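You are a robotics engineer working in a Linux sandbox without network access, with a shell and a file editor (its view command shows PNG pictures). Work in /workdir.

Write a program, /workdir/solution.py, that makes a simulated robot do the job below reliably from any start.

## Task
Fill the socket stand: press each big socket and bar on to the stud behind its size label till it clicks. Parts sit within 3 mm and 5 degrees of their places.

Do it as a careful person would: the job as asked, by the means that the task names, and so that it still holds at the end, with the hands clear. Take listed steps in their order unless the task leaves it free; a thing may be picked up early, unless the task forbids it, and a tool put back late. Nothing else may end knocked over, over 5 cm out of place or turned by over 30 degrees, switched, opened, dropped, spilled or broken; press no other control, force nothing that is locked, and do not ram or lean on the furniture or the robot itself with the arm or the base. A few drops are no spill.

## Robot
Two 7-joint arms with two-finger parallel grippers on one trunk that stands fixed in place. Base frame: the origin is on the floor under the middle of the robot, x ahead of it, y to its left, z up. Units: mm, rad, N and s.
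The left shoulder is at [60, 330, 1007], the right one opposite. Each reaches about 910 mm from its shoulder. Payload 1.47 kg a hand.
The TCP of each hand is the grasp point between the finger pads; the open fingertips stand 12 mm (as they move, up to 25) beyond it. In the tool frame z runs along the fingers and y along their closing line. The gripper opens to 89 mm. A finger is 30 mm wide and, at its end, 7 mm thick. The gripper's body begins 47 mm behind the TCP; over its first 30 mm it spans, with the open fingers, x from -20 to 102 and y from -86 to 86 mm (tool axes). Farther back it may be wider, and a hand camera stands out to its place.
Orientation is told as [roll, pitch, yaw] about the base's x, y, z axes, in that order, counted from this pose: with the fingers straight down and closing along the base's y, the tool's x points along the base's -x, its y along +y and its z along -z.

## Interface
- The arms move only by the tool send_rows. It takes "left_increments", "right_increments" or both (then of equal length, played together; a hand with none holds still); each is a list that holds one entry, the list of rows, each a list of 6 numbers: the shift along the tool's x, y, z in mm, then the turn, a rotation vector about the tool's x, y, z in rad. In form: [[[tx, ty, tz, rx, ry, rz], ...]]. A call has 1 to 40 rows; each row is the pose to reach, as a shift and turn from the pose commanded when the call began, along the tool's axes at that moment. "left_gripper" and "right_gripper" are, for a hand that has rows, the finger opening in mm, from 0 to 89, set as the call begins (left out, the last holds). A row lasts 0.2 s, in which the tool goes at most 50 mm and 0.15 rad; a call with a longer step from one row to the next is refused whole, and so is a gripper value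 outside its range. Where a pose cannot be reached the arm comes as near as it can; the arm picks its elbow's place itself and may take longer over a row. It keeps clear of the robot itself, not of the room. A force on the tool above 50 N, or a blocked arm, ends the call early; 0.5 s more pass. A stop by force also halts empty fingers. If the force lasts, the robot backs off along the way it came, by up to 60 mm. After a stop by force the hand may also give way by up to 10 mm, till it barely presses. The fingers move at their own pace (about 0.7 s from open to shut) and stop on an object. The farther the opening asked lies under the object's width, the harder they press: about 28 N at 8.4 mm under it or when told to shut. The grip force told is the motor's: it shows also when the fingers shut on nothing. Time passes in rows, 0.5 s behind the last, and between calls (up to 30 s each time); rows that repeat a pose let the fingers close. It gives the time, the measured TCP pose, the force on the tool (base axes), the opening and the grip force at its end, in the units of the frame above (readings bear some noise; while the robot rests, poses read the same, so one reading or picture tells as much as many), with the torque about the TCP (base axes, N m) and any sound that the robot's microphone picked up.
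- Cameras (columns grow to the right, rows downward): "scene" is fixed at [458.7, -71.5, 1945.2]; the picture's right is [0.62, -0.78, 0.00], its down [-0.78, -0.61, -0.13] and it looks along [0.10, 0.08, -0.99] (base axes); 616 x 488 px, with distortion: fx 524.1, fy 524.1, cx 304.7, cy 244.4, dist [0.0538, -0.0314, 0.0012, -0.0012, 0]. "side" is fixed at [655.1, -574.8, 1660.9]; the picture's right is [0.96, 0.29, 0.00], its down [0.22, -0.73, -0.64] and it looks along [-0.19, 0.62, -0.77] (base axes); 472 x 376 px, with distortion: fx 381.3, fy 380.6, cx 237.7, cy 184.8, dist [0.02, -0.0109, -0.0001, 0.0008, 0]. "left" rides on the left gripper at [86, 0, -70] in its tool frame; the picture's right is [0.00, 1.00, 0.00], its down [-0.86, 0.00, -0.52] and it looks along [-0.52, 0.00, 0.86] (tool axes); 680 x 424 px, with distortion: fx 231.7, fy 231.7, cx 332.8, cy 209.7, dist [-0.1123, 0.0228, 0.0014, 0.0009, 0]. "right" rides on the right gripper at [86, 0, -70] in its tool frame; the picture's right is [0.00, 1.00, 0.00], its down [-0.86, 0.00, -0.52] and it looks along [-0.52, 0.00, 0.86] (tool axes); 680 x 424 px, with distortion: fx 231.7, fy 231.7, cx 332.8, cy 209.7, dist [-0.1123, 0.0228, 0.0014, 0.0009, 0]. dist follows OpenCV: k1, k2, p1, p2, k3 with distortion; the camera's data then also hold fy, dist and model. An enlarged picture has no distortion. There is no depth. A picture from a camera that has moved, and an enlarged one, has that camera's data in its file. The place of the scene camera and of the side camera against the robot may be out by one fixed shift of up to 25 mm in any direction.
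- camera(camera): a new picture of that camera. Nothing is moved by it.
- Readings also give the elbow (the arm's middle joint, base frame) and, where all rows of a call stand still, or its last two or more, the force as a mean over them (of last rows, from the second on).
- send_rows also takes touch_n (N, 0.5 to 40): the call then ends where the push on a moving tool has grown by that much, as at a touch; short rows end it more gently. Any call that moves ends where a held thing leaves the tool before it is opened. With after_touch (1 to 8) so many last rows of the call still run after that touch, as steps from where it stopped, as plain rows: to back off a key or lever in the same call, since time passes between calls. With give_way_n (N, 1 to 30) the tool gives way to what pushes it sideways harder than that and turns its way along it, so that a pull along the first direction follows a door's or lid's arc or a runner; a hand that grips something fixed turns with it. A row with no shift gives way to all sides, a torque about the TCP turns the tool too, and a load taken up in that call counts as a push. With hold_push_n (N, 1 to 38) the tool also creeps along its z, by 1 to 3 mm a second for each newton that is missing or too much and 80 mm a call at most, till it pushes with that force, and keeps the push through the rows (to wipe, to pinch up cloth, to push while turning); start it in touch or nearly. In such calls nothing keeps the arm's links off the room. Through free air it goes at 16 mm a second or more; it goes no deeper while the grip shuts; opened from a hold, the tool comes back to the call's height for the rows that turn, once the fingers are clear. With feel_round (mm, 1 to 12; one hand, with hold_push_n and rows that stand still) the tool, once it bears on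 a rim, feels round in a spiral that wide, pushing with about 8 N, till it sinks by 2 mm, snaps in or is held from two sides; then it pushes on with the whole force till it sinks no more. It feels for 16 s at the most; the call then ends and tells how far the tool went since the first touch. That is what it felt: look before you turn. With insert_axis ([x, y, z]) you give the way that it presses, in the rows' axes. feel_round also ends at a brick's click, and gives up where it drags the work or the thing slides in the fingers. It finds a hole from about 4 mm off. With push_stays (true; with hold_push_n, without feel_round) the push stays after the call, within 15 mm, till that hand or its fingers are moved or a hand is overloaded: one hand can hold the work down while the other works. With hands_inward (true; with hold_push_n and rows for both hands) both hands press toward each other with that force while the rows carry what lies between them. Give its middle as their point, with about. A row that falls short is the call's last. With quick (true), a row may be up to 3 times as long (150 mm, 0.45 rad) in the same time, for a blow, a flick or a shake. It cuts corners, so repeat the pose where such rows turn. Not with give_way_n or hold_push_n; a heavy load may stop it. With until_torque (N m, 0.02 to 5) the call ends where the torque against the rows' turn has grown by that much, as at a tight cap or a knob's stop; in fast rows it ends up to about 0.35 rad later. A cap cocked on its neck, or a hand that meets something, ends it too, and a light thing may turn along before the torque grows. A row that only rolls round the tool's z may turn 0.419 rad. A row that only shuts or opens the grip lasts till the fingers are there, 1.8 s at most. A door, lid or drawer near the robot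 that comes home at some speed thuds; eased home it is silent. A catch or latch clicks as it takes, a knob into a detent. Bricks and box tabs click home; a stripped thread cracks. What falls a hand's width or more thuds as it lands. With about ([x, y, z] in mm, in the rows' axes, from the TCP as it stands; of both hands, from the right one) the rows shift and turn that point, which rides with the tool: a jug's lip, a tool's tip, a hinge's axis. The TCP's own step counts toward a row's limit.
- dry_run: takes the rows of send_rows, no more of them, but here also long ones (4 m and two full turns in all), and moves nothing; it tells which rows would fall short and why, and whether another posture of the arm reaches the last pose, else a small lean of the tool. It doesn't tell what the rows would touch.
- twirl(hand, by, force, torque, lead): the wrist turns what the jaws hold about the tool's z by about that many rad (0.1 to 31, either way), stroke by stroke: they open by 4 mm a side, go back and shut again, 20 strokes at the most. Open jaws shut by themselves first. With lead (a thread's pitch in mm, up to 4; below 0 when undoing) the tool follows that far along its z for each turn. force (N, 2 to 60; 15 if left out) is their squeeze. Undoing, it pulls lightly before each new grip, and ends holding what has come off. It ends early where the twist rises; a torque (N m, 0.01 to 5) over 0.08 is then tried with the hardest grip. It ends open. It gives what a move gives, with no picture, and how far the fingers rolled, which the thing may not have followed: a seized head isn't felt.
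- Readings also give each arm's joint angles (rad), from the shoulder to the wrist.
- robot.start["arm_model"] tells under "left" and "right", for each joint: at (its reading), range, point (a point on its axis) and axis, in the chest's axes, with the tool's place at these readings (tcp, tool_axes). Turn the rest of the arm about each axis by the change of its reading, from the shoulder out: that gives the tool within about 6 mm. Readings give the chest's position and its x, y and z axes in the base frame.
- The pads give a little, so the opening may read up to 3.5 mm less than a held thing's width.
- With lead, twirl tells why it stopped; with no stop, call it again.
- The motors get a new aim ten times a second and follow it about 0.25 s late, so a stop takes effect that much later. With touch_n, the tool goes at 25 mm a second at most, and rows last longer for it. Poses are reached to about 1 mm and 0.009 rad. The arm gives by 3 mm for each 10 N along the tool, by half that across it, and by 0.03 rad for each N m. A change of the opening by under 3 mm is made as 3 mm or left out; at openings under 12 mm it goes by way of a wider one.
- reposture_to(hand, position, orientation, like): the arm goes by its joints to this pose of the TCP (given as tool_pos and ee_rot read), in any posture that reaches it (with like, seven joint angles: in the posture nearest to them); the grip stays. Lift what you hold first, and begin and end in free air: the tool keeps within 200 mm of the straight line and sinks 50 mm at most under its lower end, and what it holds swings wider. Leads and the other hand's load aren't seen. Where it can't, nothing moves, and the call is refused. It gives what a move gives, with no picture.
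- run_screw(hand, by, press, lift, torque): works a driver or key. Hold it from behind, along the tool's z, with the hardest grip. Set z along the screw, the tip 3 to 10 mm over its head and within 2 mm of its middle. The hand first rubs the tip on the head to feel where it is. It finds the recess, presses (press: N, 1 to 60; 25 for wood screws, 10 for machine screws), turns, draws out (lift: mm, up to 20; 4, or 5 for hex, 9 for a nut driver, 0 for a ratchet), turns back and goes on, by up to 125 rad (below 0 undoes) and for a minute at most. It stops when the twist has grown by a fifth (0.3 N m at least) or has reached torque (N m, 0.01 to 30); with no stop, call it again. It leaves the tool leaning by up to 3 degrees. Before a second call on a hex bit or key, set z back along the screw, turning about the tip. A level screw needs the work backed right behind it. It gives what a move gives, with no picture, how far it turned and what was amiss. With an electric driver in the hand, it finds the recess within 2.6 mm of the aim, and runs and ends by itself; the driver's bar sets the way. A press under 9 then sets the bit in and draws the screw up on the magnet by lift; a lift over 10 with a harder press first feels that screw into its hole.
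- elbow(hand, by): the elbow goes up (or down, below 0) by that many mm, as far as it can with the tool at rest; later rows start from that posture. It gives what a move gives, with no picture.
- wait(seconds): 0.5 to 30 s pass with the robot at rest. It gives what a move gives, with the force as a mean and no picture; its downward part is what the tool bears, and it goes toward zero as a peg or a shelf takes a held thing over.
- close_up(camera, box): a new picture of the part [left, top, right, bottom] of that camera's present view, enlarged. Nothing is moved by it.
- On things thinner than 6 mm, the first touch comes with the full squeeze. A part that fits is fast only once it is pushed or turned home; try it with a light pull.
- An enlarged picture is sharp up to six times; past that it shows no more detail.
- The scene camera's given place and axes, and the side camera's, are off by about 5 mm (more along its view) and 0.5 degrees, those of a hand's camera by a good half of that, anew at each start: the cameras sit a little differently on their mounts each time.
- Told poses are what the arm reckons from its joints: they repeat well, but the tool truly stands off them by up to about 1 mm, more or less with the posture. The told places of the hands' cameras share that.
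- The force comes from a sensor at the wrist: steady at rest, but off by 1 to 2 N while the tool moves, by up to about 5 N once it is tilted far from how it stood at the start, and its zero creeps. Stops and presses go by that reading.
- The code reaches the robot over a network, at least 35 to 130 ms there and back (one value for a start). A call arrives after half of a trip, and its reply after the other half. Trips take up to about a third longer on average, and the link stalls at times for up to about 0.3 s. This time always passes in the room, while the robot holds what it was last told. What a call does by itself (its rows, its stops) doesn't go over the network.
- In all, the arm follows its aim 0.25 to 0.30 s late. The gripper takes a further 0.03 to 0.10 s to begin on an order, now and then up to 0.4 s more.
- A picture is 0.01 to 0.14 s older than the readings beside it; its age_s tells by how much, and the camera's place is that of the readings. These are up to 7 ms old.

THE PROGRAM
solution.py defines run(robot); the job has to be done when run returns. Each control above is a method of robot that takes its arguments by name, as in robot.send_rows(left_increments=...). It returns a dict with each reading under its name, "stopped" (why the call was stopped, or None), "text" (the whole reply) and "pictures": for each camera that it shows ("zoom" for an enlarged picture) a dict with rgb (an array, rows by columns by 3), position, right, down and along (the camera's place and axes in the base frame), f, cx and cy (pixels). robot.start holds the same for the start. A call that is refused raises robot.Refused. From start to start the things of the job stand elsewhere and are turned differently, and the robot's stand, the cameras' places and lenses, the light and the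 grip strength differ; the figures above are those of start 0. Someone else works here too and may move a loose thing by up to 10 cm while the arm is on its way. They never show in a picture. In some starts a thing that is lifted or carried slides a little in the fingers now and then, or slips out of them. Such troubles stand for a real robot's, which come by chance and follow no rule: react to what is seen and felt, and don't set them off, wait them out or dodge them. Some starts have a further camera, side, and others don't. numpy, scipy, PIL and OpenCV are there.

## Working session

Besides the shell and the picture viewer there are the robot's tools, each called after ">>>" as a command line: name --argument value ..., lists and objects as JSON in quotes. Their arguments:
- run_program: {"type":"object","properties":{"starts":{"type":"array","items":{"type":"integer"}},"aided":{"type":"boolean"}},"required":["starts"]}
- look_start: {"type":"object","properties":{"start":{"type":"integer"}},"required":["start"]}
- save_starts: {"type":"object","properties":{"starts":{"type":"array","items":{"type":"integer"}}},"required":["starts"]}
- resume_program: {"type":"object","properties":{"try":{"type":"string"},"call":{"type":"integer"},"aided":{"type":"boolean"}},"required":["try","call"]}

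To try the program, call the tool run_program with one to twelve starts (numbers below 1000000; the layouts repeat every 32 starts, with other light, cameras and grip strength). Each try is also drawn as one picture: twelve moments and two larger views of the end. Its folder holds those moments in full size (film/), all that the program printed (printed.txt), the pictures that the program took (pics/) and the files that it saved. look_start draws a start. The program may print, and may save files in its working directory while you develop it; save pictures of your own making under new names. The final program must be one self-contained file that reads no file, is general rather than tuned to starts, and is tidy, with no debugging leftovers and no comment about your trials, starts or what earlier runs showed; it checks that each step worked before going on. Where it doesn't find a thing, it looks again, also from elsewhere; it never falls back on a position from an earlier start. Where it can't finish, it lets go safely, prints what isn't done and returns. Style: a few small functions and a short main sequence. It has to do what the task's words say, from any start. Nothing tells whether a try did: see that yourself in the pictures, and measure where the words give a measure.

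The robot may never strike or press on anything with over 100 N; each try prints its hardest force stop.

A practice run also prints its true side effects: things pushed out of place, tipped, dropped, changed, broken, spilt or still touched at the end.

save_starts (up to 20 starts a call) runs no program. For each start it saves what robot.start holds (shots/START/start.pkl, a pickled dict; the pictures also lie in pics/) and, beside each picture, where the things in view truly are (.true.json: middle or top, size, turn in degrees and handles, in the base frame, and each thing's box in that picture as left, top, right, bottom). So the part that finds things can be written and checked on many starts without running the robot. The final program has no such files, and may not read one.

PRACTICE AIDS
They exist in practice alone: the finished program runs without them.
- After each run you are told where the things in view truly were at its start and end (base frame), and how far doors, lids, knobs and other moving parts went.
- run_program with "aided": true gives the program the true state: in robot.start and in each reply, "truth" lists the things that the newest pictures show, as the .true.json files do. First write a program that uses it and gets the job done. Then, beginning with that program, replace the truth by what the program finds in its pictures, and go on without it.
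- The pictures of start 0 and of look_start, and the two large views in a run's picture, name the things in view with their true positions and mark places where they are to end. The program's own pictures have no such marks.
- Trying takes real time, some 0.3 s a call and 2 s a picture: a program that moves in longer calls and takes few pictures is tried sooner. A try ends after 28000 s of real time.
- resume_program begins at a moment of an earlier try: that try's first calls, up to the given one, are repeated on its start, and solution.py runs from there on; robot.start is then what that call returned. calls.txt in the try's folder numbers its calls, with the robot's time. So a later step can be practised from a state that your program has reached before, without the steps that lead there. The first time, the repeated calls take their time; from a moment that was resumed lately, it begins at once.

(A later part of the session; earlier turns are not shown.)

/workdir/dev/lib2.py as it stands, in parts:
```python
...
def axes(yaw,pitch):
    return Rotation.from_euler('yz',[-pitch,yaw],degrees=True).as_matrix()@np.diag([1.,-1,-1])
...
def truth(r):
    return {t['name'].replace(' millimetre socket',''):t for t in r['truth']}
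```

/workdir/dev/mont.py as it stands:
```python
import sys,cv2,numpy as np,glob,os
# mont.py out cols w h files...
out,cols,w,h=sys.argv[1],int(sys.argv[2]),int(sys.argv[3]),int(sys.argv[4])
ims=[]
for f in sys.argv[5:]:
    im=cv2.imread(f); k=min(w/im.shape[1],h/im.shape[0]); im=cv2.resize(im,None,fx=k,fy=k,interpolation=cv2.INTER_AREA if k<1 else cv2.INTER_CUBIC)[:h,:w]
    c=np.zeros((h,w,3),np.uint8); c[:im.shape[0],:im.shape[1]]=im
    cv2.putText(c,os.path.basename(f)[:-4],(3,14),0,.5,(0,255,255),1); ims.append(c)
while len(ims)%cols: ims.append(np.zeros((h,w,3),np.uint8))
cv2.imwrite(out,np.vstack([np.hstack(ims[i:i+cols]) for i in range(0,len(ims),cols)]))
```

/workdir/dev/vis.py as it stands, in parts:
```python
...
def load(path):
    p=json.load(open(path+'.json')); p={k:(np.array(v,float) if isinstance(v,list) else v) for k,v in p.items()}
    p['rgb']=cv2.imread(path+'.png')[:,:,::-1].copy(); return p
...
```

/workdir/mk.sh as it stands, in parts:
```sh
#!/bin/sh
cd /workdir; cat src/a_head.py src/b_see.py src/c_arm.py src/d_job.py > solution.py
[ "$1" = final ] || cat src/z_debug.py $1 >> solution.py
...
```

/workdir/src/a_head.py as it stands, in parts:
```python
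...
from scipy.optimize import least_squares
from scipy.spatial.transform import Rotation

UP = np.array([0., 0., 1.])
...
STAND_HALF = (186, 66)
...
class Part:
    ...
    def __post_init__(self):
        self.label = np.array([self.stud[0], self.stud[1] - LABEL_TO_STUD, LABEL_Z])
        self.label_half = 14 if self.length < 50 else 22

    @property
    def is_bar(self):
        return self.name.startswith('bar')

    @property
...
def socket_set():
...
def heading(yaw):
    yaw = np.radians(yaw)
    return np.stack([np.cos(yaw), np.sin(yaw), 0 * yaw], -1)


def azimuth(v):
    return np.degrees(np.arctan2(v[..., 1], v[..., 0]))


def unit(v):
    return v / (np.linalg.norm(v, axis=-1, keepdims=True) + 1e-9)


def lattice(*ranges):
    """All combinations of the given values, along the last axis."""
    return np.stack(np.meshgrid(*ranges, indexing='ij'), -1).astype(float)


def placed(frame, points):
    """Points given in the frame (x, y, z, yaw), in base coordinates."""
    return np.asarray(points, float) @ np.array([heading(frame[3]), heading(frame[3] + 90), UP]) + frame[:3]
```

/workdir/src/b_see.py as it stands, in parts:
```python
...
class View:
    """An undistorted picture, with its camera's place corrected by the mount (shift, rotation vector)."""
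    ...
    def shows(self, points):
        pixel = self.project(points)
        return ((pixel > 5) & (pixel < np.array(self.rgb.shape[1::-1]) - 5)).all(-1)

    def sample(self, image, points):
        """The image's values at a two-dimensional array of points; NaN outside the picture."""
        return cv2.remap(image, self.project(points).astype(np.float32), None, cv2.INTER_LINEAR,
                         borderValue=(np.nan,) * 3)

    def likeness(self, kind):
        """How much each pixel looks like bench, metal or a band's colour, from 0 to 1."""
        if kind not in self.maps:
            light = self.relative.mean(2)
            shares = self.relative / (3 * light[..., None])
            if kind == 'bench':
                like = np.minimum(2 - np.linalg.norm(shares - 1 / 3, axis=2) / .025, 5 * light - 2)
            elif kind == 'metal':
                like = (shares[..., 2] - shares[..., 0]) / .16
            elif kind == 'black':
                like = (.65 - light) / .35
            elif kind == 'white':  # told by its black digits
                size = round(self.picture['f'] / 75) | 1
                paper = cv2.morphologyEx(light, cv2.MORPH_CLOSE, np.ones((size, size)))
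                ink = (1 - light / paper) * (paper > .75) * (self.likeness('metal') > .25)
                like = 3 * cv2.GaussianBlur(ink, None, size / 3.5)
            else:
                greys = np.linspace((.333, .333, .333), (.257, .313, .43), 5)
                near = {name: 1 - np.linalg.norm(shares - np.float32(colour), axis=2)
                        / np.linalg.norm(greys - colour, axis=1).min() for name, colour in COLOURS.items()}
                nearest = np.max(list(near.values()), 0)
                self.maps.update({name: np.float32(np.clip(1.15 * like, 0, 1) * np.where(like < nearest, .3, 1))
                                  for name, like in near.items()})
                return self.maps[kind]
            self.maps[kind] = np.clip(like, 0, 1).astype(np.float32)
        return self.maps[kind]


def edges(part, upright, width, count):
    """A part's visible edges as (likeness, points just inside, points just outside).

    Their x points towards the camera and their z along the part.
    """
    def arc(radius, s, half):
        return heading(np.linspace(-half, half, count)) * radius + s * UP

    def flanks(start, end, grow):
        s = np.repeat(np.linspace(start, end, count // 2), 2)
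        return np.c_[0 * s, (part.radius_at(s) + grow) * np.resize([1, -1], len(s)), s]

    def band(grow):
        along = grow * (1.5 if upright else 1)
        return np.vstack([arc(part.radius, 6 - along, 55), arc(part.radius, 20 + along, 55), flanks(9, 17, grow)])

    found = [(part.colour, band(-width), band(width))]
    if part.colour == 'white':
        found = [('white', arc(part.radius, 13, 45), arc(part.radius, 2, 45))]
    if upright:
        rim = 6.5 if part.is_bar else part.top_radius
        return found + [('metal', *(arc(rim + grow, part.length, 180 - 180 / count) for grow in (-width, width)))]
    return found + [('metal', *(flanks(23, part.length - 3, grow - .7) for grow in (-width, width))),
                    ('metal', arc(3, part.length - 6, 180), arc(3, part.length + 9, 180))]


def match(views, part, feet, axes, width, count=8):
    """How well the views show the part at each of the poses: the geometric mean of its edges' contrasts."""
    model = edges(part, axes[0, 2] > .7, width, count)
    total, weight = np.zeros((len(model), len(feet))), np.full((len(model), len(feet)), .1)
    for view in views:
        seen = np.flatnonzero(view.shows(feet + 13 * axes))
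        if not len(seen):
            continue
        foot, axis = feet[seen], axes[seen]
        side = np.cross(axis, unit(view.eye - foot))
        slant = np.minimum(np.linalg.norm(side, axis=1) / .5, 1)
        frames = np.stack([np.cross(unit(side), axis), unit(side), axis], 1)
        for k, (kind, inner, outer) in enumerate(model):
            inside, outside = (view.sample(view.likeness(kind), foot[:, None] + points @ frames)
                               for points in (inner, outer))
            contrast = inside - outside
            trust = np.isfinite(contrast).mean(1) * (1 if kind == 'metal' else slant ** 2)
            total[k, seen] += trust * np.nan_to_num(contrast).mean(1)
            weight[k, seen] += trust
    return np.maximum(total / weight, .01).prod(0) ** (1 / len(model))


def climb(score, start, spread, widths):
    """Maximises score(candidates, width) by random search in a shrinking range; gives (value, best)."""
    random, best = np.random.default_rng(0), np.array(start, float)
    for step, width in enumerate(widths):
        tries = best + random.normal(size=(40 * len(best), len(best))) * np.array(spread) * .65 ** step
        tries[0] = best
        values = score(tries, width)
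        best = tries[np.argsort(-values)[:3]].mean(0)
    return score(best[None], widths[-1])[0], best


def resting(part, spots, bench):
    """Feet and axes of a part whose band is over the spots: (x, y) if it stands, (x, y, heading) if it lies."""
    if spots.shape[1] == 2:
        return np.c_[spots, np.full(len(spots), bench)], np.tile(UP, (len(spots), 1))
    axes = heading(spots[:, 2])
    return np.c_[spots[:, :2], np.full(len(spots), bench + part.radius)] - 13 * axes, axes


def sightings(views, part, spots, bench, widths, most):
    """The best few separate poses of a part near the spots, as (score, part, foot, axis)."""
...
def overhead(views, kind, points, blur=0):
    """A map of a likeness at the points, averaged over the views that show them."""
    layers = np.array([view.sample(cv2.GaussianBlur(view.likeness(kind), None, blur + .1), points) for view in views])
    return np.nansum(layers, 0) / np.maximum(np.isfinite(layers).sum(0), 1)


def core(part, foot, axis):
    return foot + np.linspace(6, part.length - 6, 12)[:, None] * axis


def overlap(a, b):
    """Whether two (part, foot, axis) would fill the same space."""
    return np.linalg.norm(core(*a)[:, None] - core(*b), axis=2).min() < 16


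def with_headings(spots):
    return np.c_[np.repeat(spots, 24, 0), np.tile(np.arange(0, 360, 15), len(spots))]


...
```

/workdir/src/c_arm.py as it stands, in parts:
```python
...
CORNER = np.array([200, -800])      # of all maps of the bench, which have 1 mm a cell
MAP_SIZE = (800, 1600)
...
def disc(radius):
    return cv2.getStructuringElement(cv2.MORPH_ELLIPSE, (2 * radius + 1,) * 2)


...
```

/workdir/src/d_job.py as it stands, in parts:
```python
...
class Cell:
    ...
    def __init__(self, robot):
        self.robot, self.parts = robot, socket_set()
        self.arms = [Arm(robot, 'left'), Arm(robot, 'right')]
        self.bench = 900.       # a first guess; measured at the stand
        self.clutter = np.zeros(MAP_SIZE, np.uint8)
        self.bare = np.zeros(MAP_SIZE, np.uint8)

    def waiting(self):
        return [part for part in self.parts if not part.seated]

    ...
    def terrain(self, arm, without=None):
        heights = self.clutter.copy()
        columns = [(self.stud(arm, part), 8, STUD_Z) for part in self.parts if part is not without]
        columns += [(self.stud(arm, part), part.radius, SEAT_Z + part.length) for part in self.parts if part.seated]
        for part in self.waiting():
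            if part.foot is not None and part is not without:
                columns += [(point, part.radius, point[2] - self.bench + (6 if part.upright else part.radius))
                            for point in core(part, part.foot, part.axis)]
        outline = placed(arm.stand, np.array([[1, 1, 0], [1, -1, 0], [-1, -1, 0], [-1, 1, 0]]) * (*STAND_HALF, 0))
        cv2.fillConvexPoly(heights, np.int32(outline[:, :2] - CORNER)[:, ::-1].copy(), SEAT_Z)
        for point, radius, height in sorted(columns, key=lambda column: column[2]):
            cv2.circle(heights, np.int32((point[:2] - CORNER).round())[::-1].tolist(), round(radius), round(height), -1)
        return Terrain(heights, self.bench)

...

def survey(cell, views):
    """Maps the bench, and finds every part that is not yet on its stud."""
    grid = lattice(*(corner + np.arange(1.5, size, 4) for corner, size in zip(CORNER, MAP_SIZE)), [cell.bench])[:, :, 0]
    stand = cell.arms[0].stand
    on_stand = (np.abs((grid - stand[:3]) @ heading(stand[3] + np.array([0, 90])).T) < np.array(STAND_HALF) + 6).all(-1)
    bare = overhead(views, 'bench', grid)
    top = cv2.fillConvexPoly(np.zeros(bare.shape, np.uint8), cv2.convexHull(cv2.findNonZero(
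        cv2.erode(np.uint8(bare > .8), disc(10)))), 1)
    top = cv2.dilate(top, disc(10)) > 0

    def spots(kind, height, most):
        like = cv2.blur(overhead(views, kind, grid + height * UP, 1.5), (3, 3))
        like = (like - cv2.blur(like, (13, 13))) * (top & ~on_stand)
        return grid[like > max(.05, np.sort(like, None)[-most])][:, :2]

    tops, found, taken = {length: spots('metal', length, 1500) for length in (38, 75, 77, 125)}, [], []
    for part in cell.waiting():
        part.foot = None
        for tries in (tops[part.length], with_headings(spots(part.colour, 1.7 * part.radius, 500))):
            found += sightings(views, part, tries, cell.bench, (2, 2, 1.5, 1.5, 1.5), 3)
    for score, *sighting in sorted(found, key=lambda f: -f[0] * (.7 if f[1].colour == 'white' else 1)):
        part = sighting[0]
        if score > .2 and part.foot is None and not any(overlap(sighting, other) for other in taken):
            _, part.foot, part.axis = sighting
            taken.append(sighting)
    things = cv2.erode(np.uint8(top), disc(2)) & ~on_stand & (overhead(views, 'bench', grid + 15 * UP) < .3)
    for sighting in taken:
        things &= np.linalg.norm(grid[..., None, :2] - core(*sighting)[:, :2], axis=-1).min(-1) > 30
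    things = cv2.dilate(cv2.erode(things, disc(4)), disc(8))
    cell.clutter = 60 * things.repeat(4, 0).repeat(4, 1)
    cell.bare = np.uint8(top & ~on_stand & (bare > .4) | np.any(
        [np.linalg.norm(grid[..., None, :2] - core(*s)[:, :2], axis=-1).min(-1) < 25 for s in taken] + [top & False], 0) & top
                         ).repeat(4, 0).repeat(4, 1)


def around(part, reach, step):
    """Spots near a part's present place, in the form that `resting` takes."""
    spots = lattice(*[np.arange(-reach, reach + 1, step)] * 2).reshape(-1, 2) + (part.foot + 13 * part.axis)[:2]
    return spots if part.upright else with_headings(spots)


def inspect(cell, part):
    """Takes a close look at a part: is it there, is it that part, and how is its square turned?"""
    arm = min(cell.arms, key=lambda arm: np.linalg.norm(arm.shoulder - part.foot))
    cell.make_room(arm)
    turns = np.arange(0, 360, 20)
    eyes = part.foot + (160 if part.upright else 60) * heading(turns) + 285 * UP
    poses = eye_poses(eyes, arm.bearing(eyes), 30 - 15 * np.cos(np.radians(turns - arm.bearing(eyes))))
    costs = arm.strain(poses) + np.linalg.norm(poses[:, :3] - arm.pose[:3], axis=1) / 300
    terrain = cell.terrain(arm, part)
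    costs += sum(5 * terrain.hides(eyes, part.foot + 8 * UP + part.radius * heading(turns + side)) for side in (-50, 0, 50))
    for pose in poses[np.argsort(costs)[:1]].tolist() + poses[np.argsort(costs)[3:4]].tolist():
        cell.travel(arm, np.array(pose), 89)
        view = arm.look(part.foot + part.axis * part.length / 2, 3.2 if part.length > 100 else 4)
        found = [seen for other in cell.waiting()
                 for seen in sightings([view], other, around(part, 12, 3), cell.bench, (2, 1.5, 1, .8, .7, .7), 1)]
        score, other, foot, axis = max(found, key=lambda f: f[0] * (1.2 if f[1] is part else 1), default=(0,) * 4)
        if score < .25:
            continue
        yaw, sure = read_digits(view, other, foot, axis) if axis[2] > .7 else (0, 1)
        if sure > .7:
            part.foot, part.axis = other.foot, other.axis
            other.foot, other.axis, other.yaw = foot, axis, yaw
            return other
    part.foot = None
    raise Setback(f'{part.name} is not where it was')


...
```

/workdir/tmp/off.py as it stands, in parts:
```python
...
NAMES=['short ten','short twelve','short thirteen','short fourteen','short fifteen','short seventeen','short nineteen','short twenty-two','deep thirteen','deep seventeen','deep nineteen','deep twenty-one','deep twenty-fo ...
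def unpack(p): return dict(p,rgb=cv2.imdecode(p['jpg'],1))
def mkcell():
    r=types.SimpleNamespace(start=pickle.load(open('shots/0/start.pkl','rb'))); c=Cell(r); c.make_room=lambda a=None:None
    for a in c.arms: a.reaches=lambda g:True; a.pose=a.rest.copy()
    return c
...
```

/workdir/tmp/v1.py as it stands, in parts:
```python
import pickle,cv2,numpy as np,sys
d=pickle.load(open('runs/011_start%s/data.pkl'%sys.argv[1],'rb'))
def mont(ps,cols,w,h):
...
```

View /workdir/tmp/m.png

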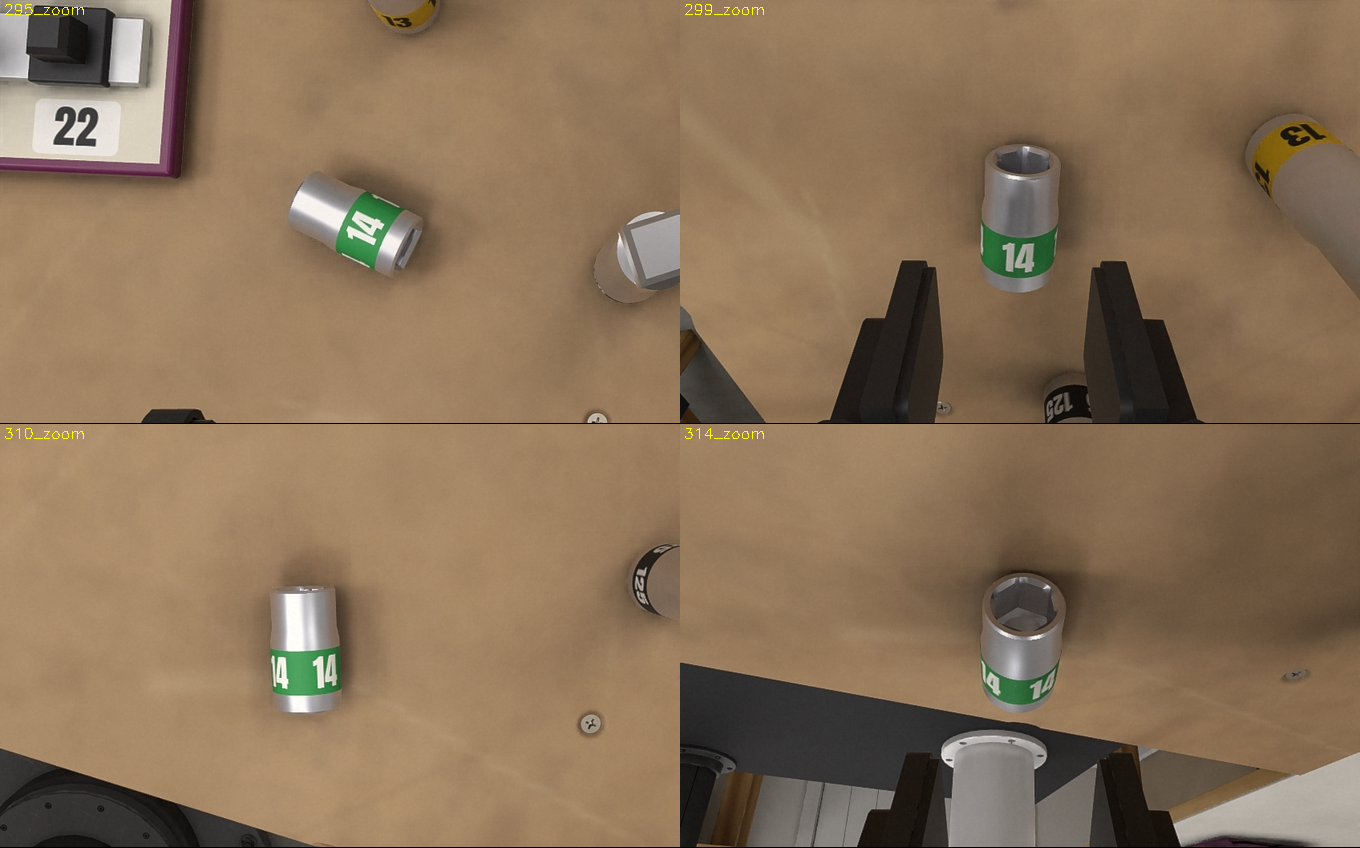

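```bash
cd /workdir; ls runs/012_start0/pics | grep png | sed -n 44,56p | tr '\n' ' '; echo; grep -v '^      #' runs/012_start4/printed.txt | cut -c1-200 | tail -42;  ls runs/012_start4/pics | grep png | sed -n 44,120p | tr '\n' ' '; cat tmp/cl.py tmp/sv.py
```

```text
191_zoom.png 195_zoom.png 201_zoom.png 216_zoom.png 221_zoom.png 227_zoom.png 242_zoom.png 246_zoom.png 252_zoom.png 254_zoom.png 256_zoom.png 259_zoom.png 261_zoom.png 
   seen 22 [577.6 418.3 914.2] lying -119 err [ 0.5  4.6 -0.8] yaw 25.0 tilt 90
   plan left [569.7 403.8 926.7  61.4   0. ] -> [521.2 557.9 926.7 -60.    0. ] bench
the fingers did not close on 22
survey #276 t=380: 22(L); 13 deep; 17 deep(L); 19 deep; 21 deep; 24 deep; bar 75(L); bar 125;
   SURVEY BAD bar 75 err [-5.3 -3.2  0.2] yaw -30.0 tilt 94
== 13 deep #276 t=380
   seen 13 deep [775.7 -10.9 899.2]  err [-0.3 -0.9 -0.3] yaw 0.5 tilt 0
   plan left [775.7 -10.9 977.2 -25.   30. ] -> [596.3 281.4 996.6   8.6  30. ] STUD
13 deep is gone
Traceback (most recent call last):
  File "solution.py", line 932, in run
    advance(cell, part)
    ~~~~~~~^^^^^^^^^^^^
  File "solution.py", line 914, in advance
    pick(cell, arm, part, grasp)
    ~~~~^^^^^^^^^^^^^^^^^^^^^^^^
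  File "solution.py", line 977, in g
    r=f(*a,**k)
  File "solution.py", line 845, in pick
    raise Setback(f'{part.name} is gone')
<run_path>.Setback: 13 deep is gone

During handling of the above exception, another exception occurred:

Traceback (most recent call last):
  File "solution.py", line 1012, in run
    try: _run(_spy)
         ~~~~^^^^^^
  File "solution.py", line 941, in run
    survey(cell, sweep(cell))
                 ~~~~~^^^^^^
  File "solution.py", line 650, in sweep
    cell.make_room(arm)
    ~~~~~~~~~~~~~~^^^^^
  File "solution.py", line 600, in make_room
    other.go([raised(other.pose, max(self.bench + 190 - other.pose[2], 0)), other.rest])
    ~~~~~~~~^^^^^^^^^^^^^^^^^^^^^^^^^^^^^^^^^^^^^^^^^^^^^^^^^^^^^^^^^^^^^^^^^^^^^^^^^^^^
  File "solution.py", line 444, in go
    raise Setback(f'the {self.side} arm was stopped: {stopped}')
<run_path>.Setback: the left arm was stopped: out of reach

END calls 288 pics 70 clock 405 cpu 23 low elbow 1112
186_zoom.png 192_zoom.png 197_zoom.png 213_zoom.png 217_zoom.png 222_zoom.png 238_zoom.png 242_zoom.png 247_zoom.png 262_zoom.png 267_zoom.png 276_zoom.png 278_zoom.png 281_zoom.png 283_zoom.png 285_zoom.png 287_zoom.png 289_zoom.png 291_zoom.png 293_zoom.png 298_zoom.png 300_zoom.png 302_zoom.png 304_zoom.png 306_zoom.png 308_zoom.png 310_zoom.png 312_zoom.png 314_zoom.png 319_zoom.png 324_zoom.png import sys; sys.path.insert(0,'tmp'); from sv import *
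out=[]
for s in (2,4,6,10,16,19,24,28):
    d=pickle.load(open('runs/011_start%d/data.pkl'%s,'rb')); parts=socket_set(); line=[]; t0=time.time()
    for n,pic in d['insp']:
        v=View(pic,d['mount_'+pic['side']]); t=d['truth'][n]; c=np.array(t['centre']); me=parts[NAMES.index(n)]; found=[]
        for p in parts:
            if t['tilt']<45: sp=lattice(np.arange(-12,13,2),np.arange(-12,13,2)).reshape(-1,2)+c[:2]+.7
            else: sp=lattice(np.arange(-30,31,4),np.arange(-30,31,4),np.arange(0,360,15)).reshape(-1,3)+[*c[:2],0]
            found+=sightings([v],p,sp,900,(2,1.5,1,.8,.7,.7,.7),1)
        found.sort(key=lambda f:-f[0]); own=[f for f in found if f[1] is me][0]; riv=[f for f in found if f[1] is not me][:1] or [(0,me)]
        e=own[2]+own[3]*me.length/2-c
        out.append((s,n,own[0],own[2],own[3],e))
        if own[0]<.4 or riv[0][0]>.8*own[0] or np.linalg.norm(e)>2.2: line.append('%s%s %.2f/%.2f(%s) e%.1f'%(me.name,'L'*(t['tilt']>45),own[0],riv[0][0],riv[0][1].name,np.linalg.norm(e)))
    print(s,'%.0fs'%(time.time()-t0),' | '.join(line))
    for side in ('left','right'):
        e=np.array([o[5] for o in out if o[0]==s and dict(d['insp'])[o[1]]['side']==side]); print('     ',side,e.mean(0)[:2],e.std(0)[:2],'stand',d['stand_'+side][:2]-d['truth']['socket stand']['centre'][:2])
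pickle.dump(out,open('tmp/close.pkl','wb'))
import sys,pickle,time
exec(open('src/a_head.py').read()+open('src/b_see.py').read())
np.set_printoptions(precision=2,suppress=True,linewidth=200)
NAMES=['short ten','short twelve','short thirteen','short fourteen','short fifteen','short seventeen','short nineteen','short twenty-two','deep thirteen','deep seventeen','deep nineteen','deep twenty-one','deep twenty-four','short half-inch bar','long half-inch bar']
if __name__=='__main__':
  for s in map(int,sys.argv[1:]):
    d=pickle.load(open('runs/011_start%d/data.pkl'%s,'rb')); t0=time.time()
    [p.update(rgb=p['rgb'][:int(p['cy']+.15*p['f'])]) for p in d['survey']]; views=[View(p,d['mount_'+p['side']]) for p in d['survey']]; st=d['stand_left'].copy(); st[2]=900
    parts=socket_set(); g=lattice(np.arange(300,900,3),np.arange(-560,700,3),[915])[:,:,0]
    loc=(g-st[:3])@np.array([heading(st[3]),heading(st[3]+90)]).T
    bench=overhead(views,'bench',g)
    ok=(np.abs(loc)>np.array(STAND_HALF)+5).any(-1)&(cv2.blur(bench,(25,25))>.35)
    found=[]
    def spots(kind,z,n):
        m=overhead(views,kind,g*[1,1,0]+UP*(900+z),1.5); m=cv2.blur(m,(3,3)); m=(m-cv2.blur(m,(17,17)))*ok
        idx=np.argsort(-m.ravel())[:n]; idx=idx[m.ravel()[idx]>.05]; return g.reshape(-1,3)[idx,:2]
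    tops={L:spots('metal',L,2500) for L in (38,75,77,125)}
    for p in parts:
        found+=sightings(views,p,tops[p.length],900,(2,2,1.5,1.5,1.5),3)
        sp=spots(p.colour,1.7*p.radius,800)
        found+=sightings(views,p,np.c_[np.repeat(sp,24,0),np.tile(np.arange(0,360,15),len(sp))],900,(2,2,1.5,1.5,1.5),3)
    found.sort(key=lambda f:-f[0]); got=[]
    for v,p,f,a in found:
        if p.foot is None and all(np.linalg.norm(core(p,f,a)[:,None]-core(q,q.foot,q.axis),axis=2).min()>16 for q in got):
            p.foot,p.axis,p.v=f,a,v; got.append(p)
    print('start',s,'%.0fs'%(time.time()-t0)); line=[]
    for p,n in zip(parts,NAMES):
        t=d['truth'][n]
        if p.foot is None: line.append('%s MISSING'%p.name); continue
        e=np.linalg.norm(p.foot+p.axis*p.length/2-t['centre'])
        other=max([v for v,q,f,a in found if q is p and np.linalg.norm(f-p.foot)>8 and all(np.linalg.norm(core(p,f,a)[:,None]-core(r,r.foot,r.axis),axis=2).min()>16 for r in got if r is not p)],default=0)
        rival=max([(v,q.name) for v,q,f,a in found if q is not p and np.linalg.norm(core(q,f,a)[:,None]-core(p,p.foot,p.axis),axis=2).min()<16],default=(0,''))
        if p.name=='22' or e>3 or p.v<.3 or rival[0]>p.v*.92 or other>.7*p.v: line.append('%s%s %.2f/%.2f/%.2f(%s) e%.1f%s'%(p.name,'' if p.upright else 'L',p.v,other,rival[0],rival[1],e,' BAD' if e>4 else ''))
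    print('  '+' | '.join(line))
```

```bash
cd /workdir; python3 dev/mont.py tmp/m.png 3 560 350 runs/012_start0/pics/{242,246}_zoom.png runs/012_start4/pics/{262,267,319,324}_zoom.png
```

```text
(no output)
```

View /workdir/tmp/m.png

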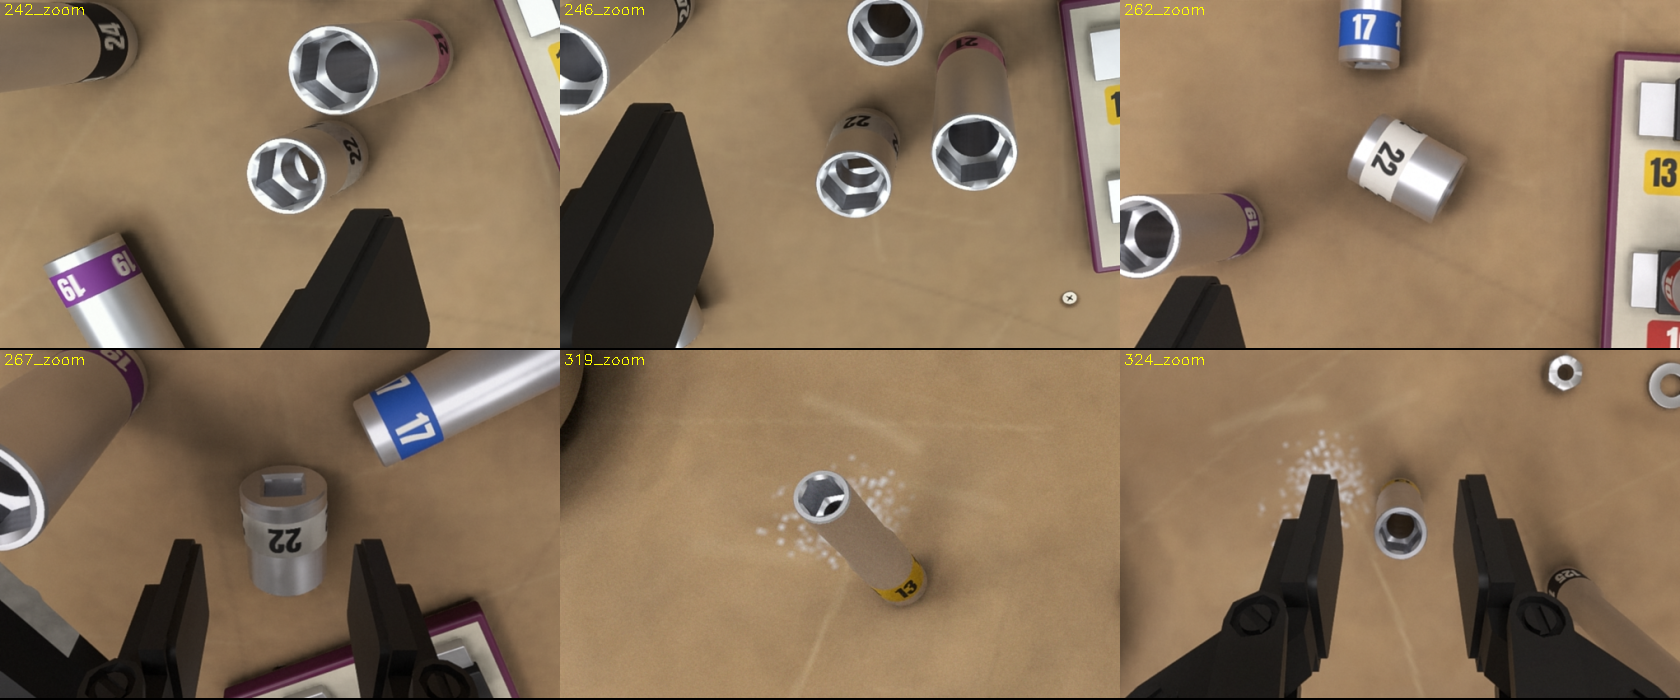

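```bash
cd /workdir; df -h . | tail -1; du -sh runs; python3 - <<'E'
import re
s=open('src/b_see.py').read()
old=s[s.index("            elif kind == 'white':"):s.index("            else:\n                greys")]
new='''            elif kind == 'white':   # told by its black digits
                size = round(self.picture['f'] / 75) | 1
                paper = cv2.morphologyEx(light, cv2.MORPH_CLOSE, np.ones((size, size)))
                plain = (paper > .5) & (np.abs(shares[..., 1] - .325) < .04) & (shares[..., 2] > .28)
                like = 3 * cv2.GaussianBlur(np.maximum(.9 - light / paper, 0) * plain, None, size / 3.5)
'''
s=s.replace(old,new)
old=s[s.index("    return found + [('metal', *(flanks"):s.index("def climb")]
new='''    return found + [('metal', *(flanks(23, part.length - 3, grow - .7) for grow in (-width, width))),
                    ('metal', ends(-1.3 * width), ends(1.3 * width))]


def match(views, part, feet, axes, width, count=8):
    """How well the views show the part at each of the poses: the geometric mean of its edges' contrasts."""
    model = edges(part, axes[0, 2] > .7, width, count)
    total, weight = np.full((len(model), len(feet)), .02), np.full((len(model), len(feet)), .1)
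    for view in views:
        seen = np.flatnonzero(view.shows(feet + 13 * axes))
        if not len(seen):
            continue
        foot, axis = feet[seen], axes[seen]
        side = np.cross(axis, unit(view.eye - foot))
        slant = np.clip(np.linalg.norm(side, axis=1) / .3 - .7, 0, 1)
        frames = np.stack([np.cross(unit(side), axis), unit(side), axis], 1)
        for k, (kind, inner, outer) in enumerate(model):
            inside, outside = (view.sample(view.likeness(kind), foot[:, None] + points @ frames)
                               for points in (inner, outer))
            contrast = inside - outside
            trust = np.isfinite(contrast).mean(1) * (1 if kind == 'metal' else slant ** 2)
            total[k, seen] += trust * np.nan_to_num(contrast).mean(1)
            weight[k, seen] += trust
    return np.maximum(total / weight, .01).prod(0) ** (1 / len(model))


'''
s=s.replace(old,new)
s=s.replace('''    found = [(part.colour, band(-width)''','''    def ends(grow):
        return np.vstack([arc(part.radius, -grow, 40), arc(part.top_radius, part.length + grow, 40)])

    found = [(part.colour, band(-width)''')
open('src/b_see.py','w').write(s)
E
cat > tmp/sv2.py <<'E'
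import sys; sys.path.insert(0,'tmp'); from off import *
import off
def check(c,views,truth,tag):
    rec=[]; orig=off.sightings
    def spy(*a):
        r=orig(*a); rec.extend(r); return r
    off.sightings=spy; t0=time.time(); off.survey(c,views); off.sightings=orig; line=[]; got=[p for p in c.waiting() if p.foot is not None]
    for p in c.waiting():
        t=truth.get(p.name) or truth[NAMES[c.parts.index(p)]]
        if p.foot is None: line.append('%s MISSING'%p.name); continue
        e=np.linalg.norm(p.foot+p.axis*p.length/2-t['centre']); v0=[v for v,q,f,a in rec if f is p.foot][0]
        other=max([v for v,q,f,a in rec if q is p and np.linalg.norm(f-p.foot)>8 and not any(overlap((p,f,a),(r,r.foot,r.axis)) for r in got if r is not p)],default=0)
        rival=max([(v,q.name) for v,q,f,a in rec if q is not p and overlap((q,f,a),(p,p.foot,p.axis))],default=(0,''))
        if p.name=='22' or e>3 or v0<.3 or rival[0]>v0*.9 or other>.7*v0: line.append('%s%s %.2f/%.2f/%.2f(%s) e%.1f%s'%(p.name,'' if p.upright else 'L',v0,other,rival[0],rival[1],e,' BAD' if e>4 else ''))
    print(tag,'%.0fs'%(time.time()-t0),' | '.join(line),flush=True)
for s in sys.argv[1:]:
    if s.isdigit():
        d=pickle.load(open('runs/011_start%s/data.pkl'%s,'rb')); c=mkcell()
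        for a in c.arms: a.stand=d['stand_'+a.side]-[0,0,12,0]
        [p.update(rgb=p['rgb'][:int(p['cy']+.15*p['f'])]) for p in d['survey']]
        check(c,[View(p,d['mount_'+p['side']]) for p in d['survey']],d['truth'],s)
    else:
        for e in pickle.load(open(s+'/log.pkl','rb')):
            if e['kind']!='survey': continue
            c=mkcell(); c.bench=e['bench']
            for a,st in zip(c.arms,e['stands']): a.stand=st
            for p,x in zip(c.parts,e['seated']): p.seated=x
            check(c,[View(unpack(p),p['mount'] if 'mount' in p else e['mounts'][k<9]) for k,p in enumerate(e['views'])],e['truth'],s[5:])
E
(python3 tmp/sv2.py 2 4 6 10 runs/012_start0 > tmp/o1 &  python3 tmp/sv2.py 16 19 24 28 runs/012_start4 >tmp/o2; wait; cat tmp/o1 tmp/o2)
```

```text
/dev/vda        252G  2.2G   80G   3% /
598M	runs
2 5s 13L 0.29/0.00/0.16(12) e2.3 | 22 0.44/0.00/0.00() e1.6
4 6s 22L 0.30/0.00/0.07(21 deep) e0.9
6 5s 22 0.51/0.26/0.00() e1.2 | bar 125 0.30/0.21/0.00() e1.6
10 5s 13 MISSING | 14 MISSING | 15 MISSING | 17 MISSING | 22 0.41/0.20/0.10(bar 75) e2.8
012_start0 8s 22 0.51/0.00/0.00() e3.0 | 19 deepL 0.43/0.20/0.39(19) e3.2
012_start0 5s 22 0.52/0.13/0.00() e3.0
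16 6s 22 0.50/0.22/0.11(bar 125) e1.6
19 6s 22 0.52/0.00/0.08(17 deep) e1.2
24 6s 22 0.52/0.26/0.13(bar 125) e1.5
28 5s 22 0.46/0.19/0.12(bar 75) e1.6
012_start4 7s 22L 0.29/0.17/0.00() e1.3 | bar 75 MISSING
012_start4 5s 22L 0.32/0.20/0.00() e2.3 | bar 75 MISSING
```

```bash
cd /workdir; python3 - <<'E'
import json,glob,collections
d=collections.defaultdict(list)
for s in range(32):
    seen={}
    for f in glob.glob('shots/%d/pics/*.true.json'%s):
        for t in json.load(open(f))['things']: seen[t['name']]=t
    for n,t in seen.items():
        if t['tilt']>10: d[n].append((s,t['tilt'],t['centre'][2]))
for k,v in d.items(): print(k,v)
E
python3 - <<'E'
import sys; sys.path.insert(0,'/workdir/tmp'); import os; os.chdir('/workdir')
from off import *
d=pickle.load(open('runs/011_start10/data.pkl','rb')); c=mkcell()
for a in c.arms: a.stand=d['stand_'+a.side]-[0,0,12,0]
[p.update(rgb=p['rgb'][:int(p['cy']+.15*p['f'])]) for p in d['survey']]
survey(c,[View(p,d['mount_'+p['side']]) for p in d['survey']])
h=c.terrain(c.arms[0]).heights; im=np.dstack([np.clip(h*2.,0,255).astype(np.uint8)]*2+[c.bare*60+h])[::-1,::-1]
for n in NAMES[2:6]: print(n,d['truth'][n]['centre'],d['truth'][n]['tilt'])
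d=pickle.load(open('runs/011_start4/data.pkl','rb'))
cv2.imwrite('tmp/b.png',dict(d['insp'])['short half-inch bar']['rgb'][...,::-1]); cv2.imwrite('tmp/a.png',im)
E
python3 dev/mont.py tmp/m.png 3 640 400 tmp/a.png tmp/b.png shots/10/pics/*scene.png
```

```text
short fourteen millimetre socket [(0, 90, 911.0), (3, 90, 911.0), (5, 90, 911.0), (6, 90, 911.0), (7, 90, 911.0), (12, 90, 911.0)]
deep nineteen millimetre socket [(0, 90, 913.0), (5, 90, 913.0), (8, 90, 913.0), (16, 90, 913.0), (19, 90, 913.0), (20, 90, 913.0), (21, 90, 913.0), (24, 90, 913.0), (25, 90, 913.0), (26, 90, 913.0)]
short fifteen millimetre socket [(1, 90, 911.0), (18, 90, 911.0), (20, 90, 911.0), (21, 90, 911.0), (23, 90, 911.0), (24, 90, 911.0), (31, 90, 911.0)]
short seventeen millimetre socket [(1, 90, 912.0), (9, 90, 912.0), (13, 90, 912.0), (15, 90, 912.0), (21, 90, 912.0), (22, 90, 912.0), (28, 90, 912.0)]
short ten millimetre socket [(2, 90, 911.0), (9, 90, 911.0), (12, 90, 911.0), (14, 90, 911.0), (19, 90, 911.0)]
short twelve millimetre socket [(2, 90, 911.0), (8, 90, 911.0), (14, 90, 911.0), (15, 90, 911.0), (25, 90, 911.0), (27, 90, 911.0), (28, 90, 911.0)]
short thirteen millimetre socket [(2, 90, 911.0), (3, 90, 911.0), (13, 90, 911.0), (16, 90, 911.0), (21, 90, 911.0), (22, 90, 911.0), (29, 90, 911.0), (30, 90, 911.0)]
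short half-inch bar [(2, 94, 910.0), (4, 94, 910.0), (5, 94, 910.0), (7, 94, 910.0), (8, 94, 910.0), (9, 94, 910.0), (14, 94, 910.0), (16, 94, 910.0), (17, 94, 910.0), (18, 94, 910.0), (21, 94, 910.0), (22, 94, 910.0), (24, 94, 910.0), (27, 94, 910.0)]
short twenty-two millimetre socket [(4, 90, 915.0), (8, 90, 915.0), (18, 90, 915.0), (20, 90, 915.0), (29, 90, 915.0)]
deep seventeen millimetre socket [(4, 90, 912.0), (7, 90, 912.0), (16, 90, 912.0), (25, 90, 912.0), (28, 90, 912.0)]
short nineteen millimetre socket [(5, 90, 913.0), (6, 90, 913.0), (11, 90, 913.0), (12, 90, 913.0), (14, 90, 913.0), (16, 90, 913.0)]
deep thirteen millimetre socket [(10, 90, 911.0), (23, 90, 911.0), (24, 90, 911.0), (27, 90, 911.0), (31, 90, 911.0)]
deep twenty-one millimetre socket [(13, 90, 914.0), (14, 90, 914.0), (26, 90, 914.0), (30, 90, 914.0), (31, 90, 914.0)]
deep twenty-four millimetre socket [(17, 90, 916.0), (19, 90, 916.0), (23, 90, 916.0), (24, 90, 916.0), (27, 90, 916.0), (30, 90, 916.0)]
short thirteen [466.0, -337.0, 919.0] 0
short fourteen [515.0, -279.0, 919.0] 0
short fifteen [455.0, -267.0, 919.0] 0
short seventeen [517.0, -344.0, 919.0] 0
```

View /workdir/tmp/m.png

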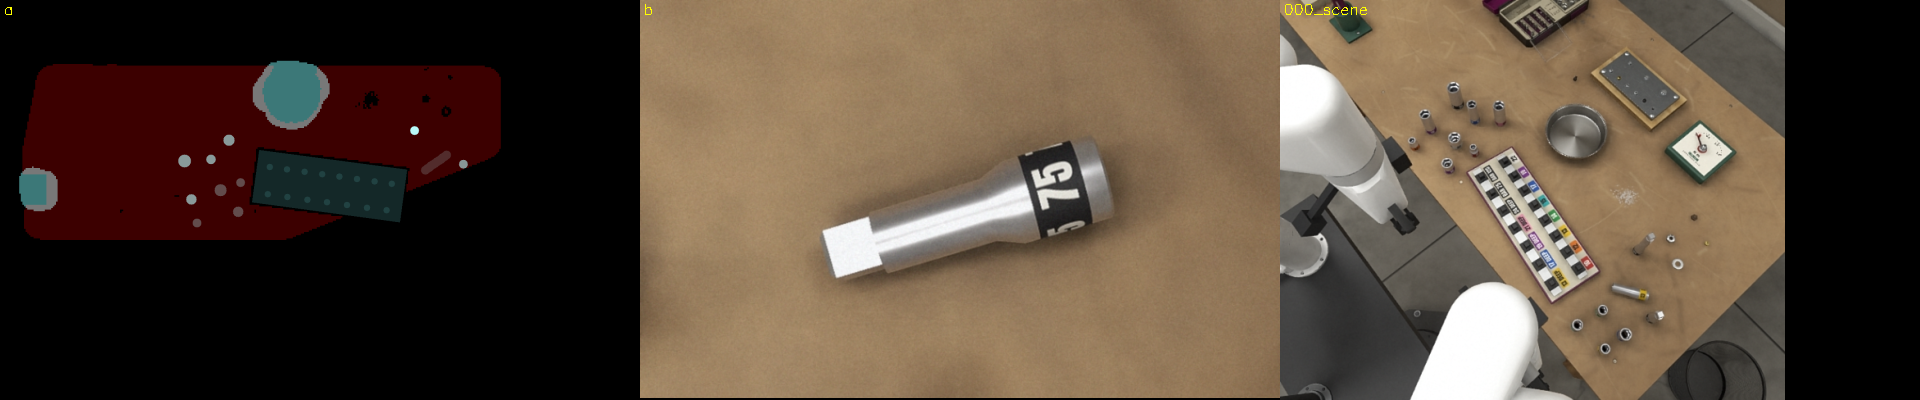

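```bash
cd /workdir; python3 - <<'E'
s=open('src/a_head.py').read()
s=s.replace('''        self.label_half = 14 if self.length < 50 else 22

    @property
    def is_bar(self):
        return self.name.startswith('bar')
''','''        self.label_half = 14 if self.length < 50 else 22
        self.is_bar = self.name.startswith('bar')
        self.rim = 6.5 if self.is_bar else self.top_radius
        self.droop = 3.5 / (self.length - self.shoulder) if self.is_bar else 0     # its slope when it lies
''')
s=s.replace("from scipy.spatial.transform","from scipy.spatial import Delaunay\nfrom scipy.spatial.transform")
open('src/a_head.py','w').write(s)
s=open('src/b_see.py').read()
s=s.replace("arc(part.top_radius, part.length + grow, 40)","arc(part.rim, part.length + grow, 40)")
s=s.replace('''        rim = 6.5 if part.is_bar else part.top_radius
        return found + [('metal', *(arc(rim + grow''','''        return found + [('metal', *(arc(part.rim + grow''')
s=s.replace("flanks(23, part.length - 3, grow - .7)","flanks(23, part.length - (15 if part.is_bar else 3), grow - .7)")
s=s.replace('''    axes = heading(spots[:, 2])
    return np.c_[spots[:, :2], np.full(len(spots), bench + part.radius)] - 13 * axes, axes
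''','''    axes = unit(heading(spots[:, 2]) - part.droop * UP)
    height = bench + part.radius + (part.shoulder - 13) * part.droop
    return np.c_[spots[:, :2], np.full(len(spots), height)] - 13 * axes, axes
''')
s=s.replace('''def with_headings(spots):
    return np.c_[np.repeat(spots, 24, 0), np.tile(np.arange(0, 360, 15), len(spots))]
''','''def with_headings(spots, headings=np.arange(0, 360, 15)):
    return np.c_[np.repeat(spots, len(headings), 0), np.tile(headings, len(spots))]
''')
open('src/b_see.py','w').write(s)
s=open('src/d_job.py').read()
old=s[s.index("def survey(cell"):s.index("def inspect(")]
new='''def survey(cell, views):
    """Finds every part that is not yet on its stud, and maps the other things on the bench."""
    grid = lattice(*(corner + np.arange(1.5, size, 4) for corner, size in zip(CORNER, MAP_SIZE)), [cell.bench])[:, :, 0]
    stand = cell.arms[0].stand
    on_stand = (np.abs((grid - stand[:3]) @ heading(stand[3] + np.array([0, 90])).T) < np.array(STAND_HALF) + 6).all(-1)
    bare = overhead(views, 'bench', grid)

    def spots(kind, height, most):
        like = cv2.blur(overhead(views, kind, grid + height * UP, 1.5), (3, 3))
        like = (like - cv2.blur(like, (13, 13))) * ~on_stand * (cv2.blur(bare, (19, 19)) > .3)
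        return grid[like > max(.05, np.sort(like, None)[-most])][:, :2]

    tops, found, taken = {length: spots('metal', length, 1500) for length in (38, 75, 77, 125)}, [], []
    for part in cell.waiting():
        part.foot = None
        for tries in (tops[part.length], with_headings(spots(part.colour, 1.7 * part.radius, 500))):
            found += sightings(views, part, tries, cell.bench, (2, 2, 1.5, 1.5, 1.5), 3)
    for score, *sighting in sorted(found, key=lambda f: -f[0] * (.7 if f[1].colour == 'white' else 1)):
        part = sighting[0]
        if score > .2 and part.foot is None and not any(overlap(sighting, other) for other in taken):
            _, part.foot, part.axis = sighting
            taken.append(sighting)
    known = on_stand.copy()
    for sighting in taken:
        known |= np.linalg.norm(grid[..., None, :2] - core(*sighting)[:, :2], axis=-1).min(-1) < 30
    cell.ground += [stand_corners(stand)[:, :2], *(core(*sighting)[:, :2] for sighting in taken)]
    outline = cv2.convexHull(cv2.findNonZero(cv2.erode(np.uint8(bare > .8), disc(4)) | known))
    things = cv2.fillConvexPoly(np.zeros(bare.shape, np.uint8), outline, 1) & ~known
    things = cv2.erode(things & (overhead(views, 'bench', grid + 15 * UP) < .3), disc(4))
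    cell.clutter = 60 * cv2.dilate(things, disc(8)).repeat(4, 0).repeat(4, 1)


def around(part, reach, step):
    """Spots near a part's present place, in the form that `resting` takes."""
    spots = lattice(*[np.arange(-reach, reach + 1, step)] * 2).reshape(-1, 2) + (part.foot + 13 * part.axis)[:2]
    return spots if part.upright else with_headings(spots, azimuth(part.axis) + np.arange(-2, 3) * reach)


'''
s=s.replace(old,new)
s=s.replace("        self.bare = np.zeros(MAP_SIZE, np.uint8)\n","        self.ground = []        # places where things have stood, so that the bench lies between them\n")
s=s.replace("        outline = placed(arm.stand, np.array([[1, 1, 0], [1, -1, 0], [-1, -1, 0], [-1, 1, 0]]) * (*STAND_HALF, 0))\n        cv2.fillConvexPoly(heights, np.int32(outline[:, :2] - CORNER)","        cv2.fillConvexPoly(heights, np.int32(stand_corners(arm.stand)[:, :2] - CORNER)")
open('src/d_job.py','w').write(s)
open('src/a_head.py','a').write('''

def stand_corners(stand):
    return placed(stand, np.array([[1, 1, 0], [1, -1, 0], [-1, -1, 0], [-1, 1, 0]]) * (*STAND_HALF, 0))
''')
E
(python3 tmp/sv2.py 2 4 6 10 runs/012_start0 > tmp/o1 &  python3 tmp/sv2.py 16 19 24 28 runs/012_start4 >tmp/o2; wait; cat tmp/o1 tmp/o2)
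cat > tmp/hv.py <<'E'
import sys,json; sys.path.insert(0,'tmp'); from off import *
def pic(run,n):
    j=json.load(open('runs/%s/pics/%03d_zoom.json'%(run,n))); p={k:np.array(j[k]) for k in ('position','right','down','along','f','cx','cy')}; p['f']=float(p['f']); p['rgb']=cv2.imread('runs/%s/pics/%03d_zoom.png'%(run,n))[...,::-1]; return p
for run,n,side,name,c,az in [('012_start0',242,0,'22',(611,349,919),None),('012_start0',246,0,'22',(611,349,919),None),('012_start0',295,1,'14',(574,-182,911),74),('012_start0',299,1,'14',(574,-182,911),74),('012_start0',310,1,'14',(515,-170,911),23),('012_start0',314,1,'14',(515,-170,911),23),('012_start4',262,0,'22',(568,397,915),-115),('012_start4',267,0,'22',(568,397,915),-115),('012_start4',324,0,'13 deep',(776,-10,938),None)]:
    e=pickle.load(open('runs/%s/log.pkl'%run,'rb'))[0]; v=View(pic(run,n),e['mounts'][side]); out=[]
    for p in socket_set():
        p.axis=UP if az is None else heading(az); p.foot=np.array(c)-p.axis*{q.name:q for q in socket_set()}[name].length/2
        out+=[(round(f[0],2),p.name,f[2]+f[3]*p.length/2-c,round(azimuth(f[3]))) for f in sightings([v],p,around(p,12,3),e['bench'],(2,1.5,1,.8,.7,.7),1)]
    print(n,name,sorted(out,key=lambda f:-f[0])[:2])
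E
python3 tmp/hv.py | sed 's/np.float64//g;s/array//g'
```

```text
2 5s 22 0.44/0.00/0.00() e1.6
4 5s 22L 0.30/0.00/0.07(21 deep) e0.9
6 4s 22 0.51/0.26/0.00() e1.2 | bar 125 0.30/0.21/0.00() e1.6
10 5s 22 0.41/0.20/0.00() e2.8
012_start0 7s 22 0.51/0.19/0.00() e3.0 | 19 deepL 0.43/0.20/0.39(19) e3.2
012_start0 5s 22 0.52/0.19/0.00() e3.0
16 5s 22 0.50/0.22/0.00() e1.6
19 5s 22 0.52/0.00/0.08(17 deep) e1.2
24 5s 22 0.52/0.26/0.13(bar 125) e1.5
28 5s 22 0.46/0.19/0.10(bar 125) e1.6
012_start4 7s 22L 0.29/0.17/0.00() e1.3 | bar 75 MISSING
012_start4 5s 22L 0.32/0.20/0.07(19 deep) e2.3 | bar 75 MISSING
242 22 [((0.47), '22', ([-1.8,  1.1, -0.3]), 0), ((0.18), 'bar 125', ([-2.2, -2.2, 43.2]), 0)]
246 22 [((0.45), '22', ([-1. ,  0.3, -0.3]), 0), ((0.15), 'bar 125', ([-12.1,   9.8,  43.2]), 0)]
295 14 [((0.39), '14', ([-0.1,  0.8, -0.3]), 75), ((0.12), '13', ([-0.7,  1.1, -0.3]), 74)]
299 14 [((0.4), '14', ([-0.3, -1.1, -0.3]), 75), ((0.17), 'bar 75', ([ 4.7, 17.5, -1.1]), 76)]
310 14 [((0.38), '14', ([ 0.5,  1.3, -0.3]), 23), ((0.13), '15', ([ 0.5,  1.2, -0.3]), 20)]
314 14 [((0.27), '14', ([-1.6, -0.5, -0.3]), 18), ((0.11), '15', ([-0.9,  0.4, -0.3]), 19)]
262 22 [((0.3), '22', ([-1.8,  0.5, -0.8]), -116), ((0.1), '19', ([-1.1,  1.1, -2.8]), -115)]
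267 22 [((0.31), '22', ([ 0.3,  0.3, -0.8]), -114), ((0.13), 'bar 75', ([-15.8, -15.6,  -5.7]), -122)]
324 13 deep [((0.41), '13 deep', ([-0.8,  0.2, -0.3]), 0), ((0.41), 'bar 125', ([ 9.8, -4.5, 23.7]), 0)]
```

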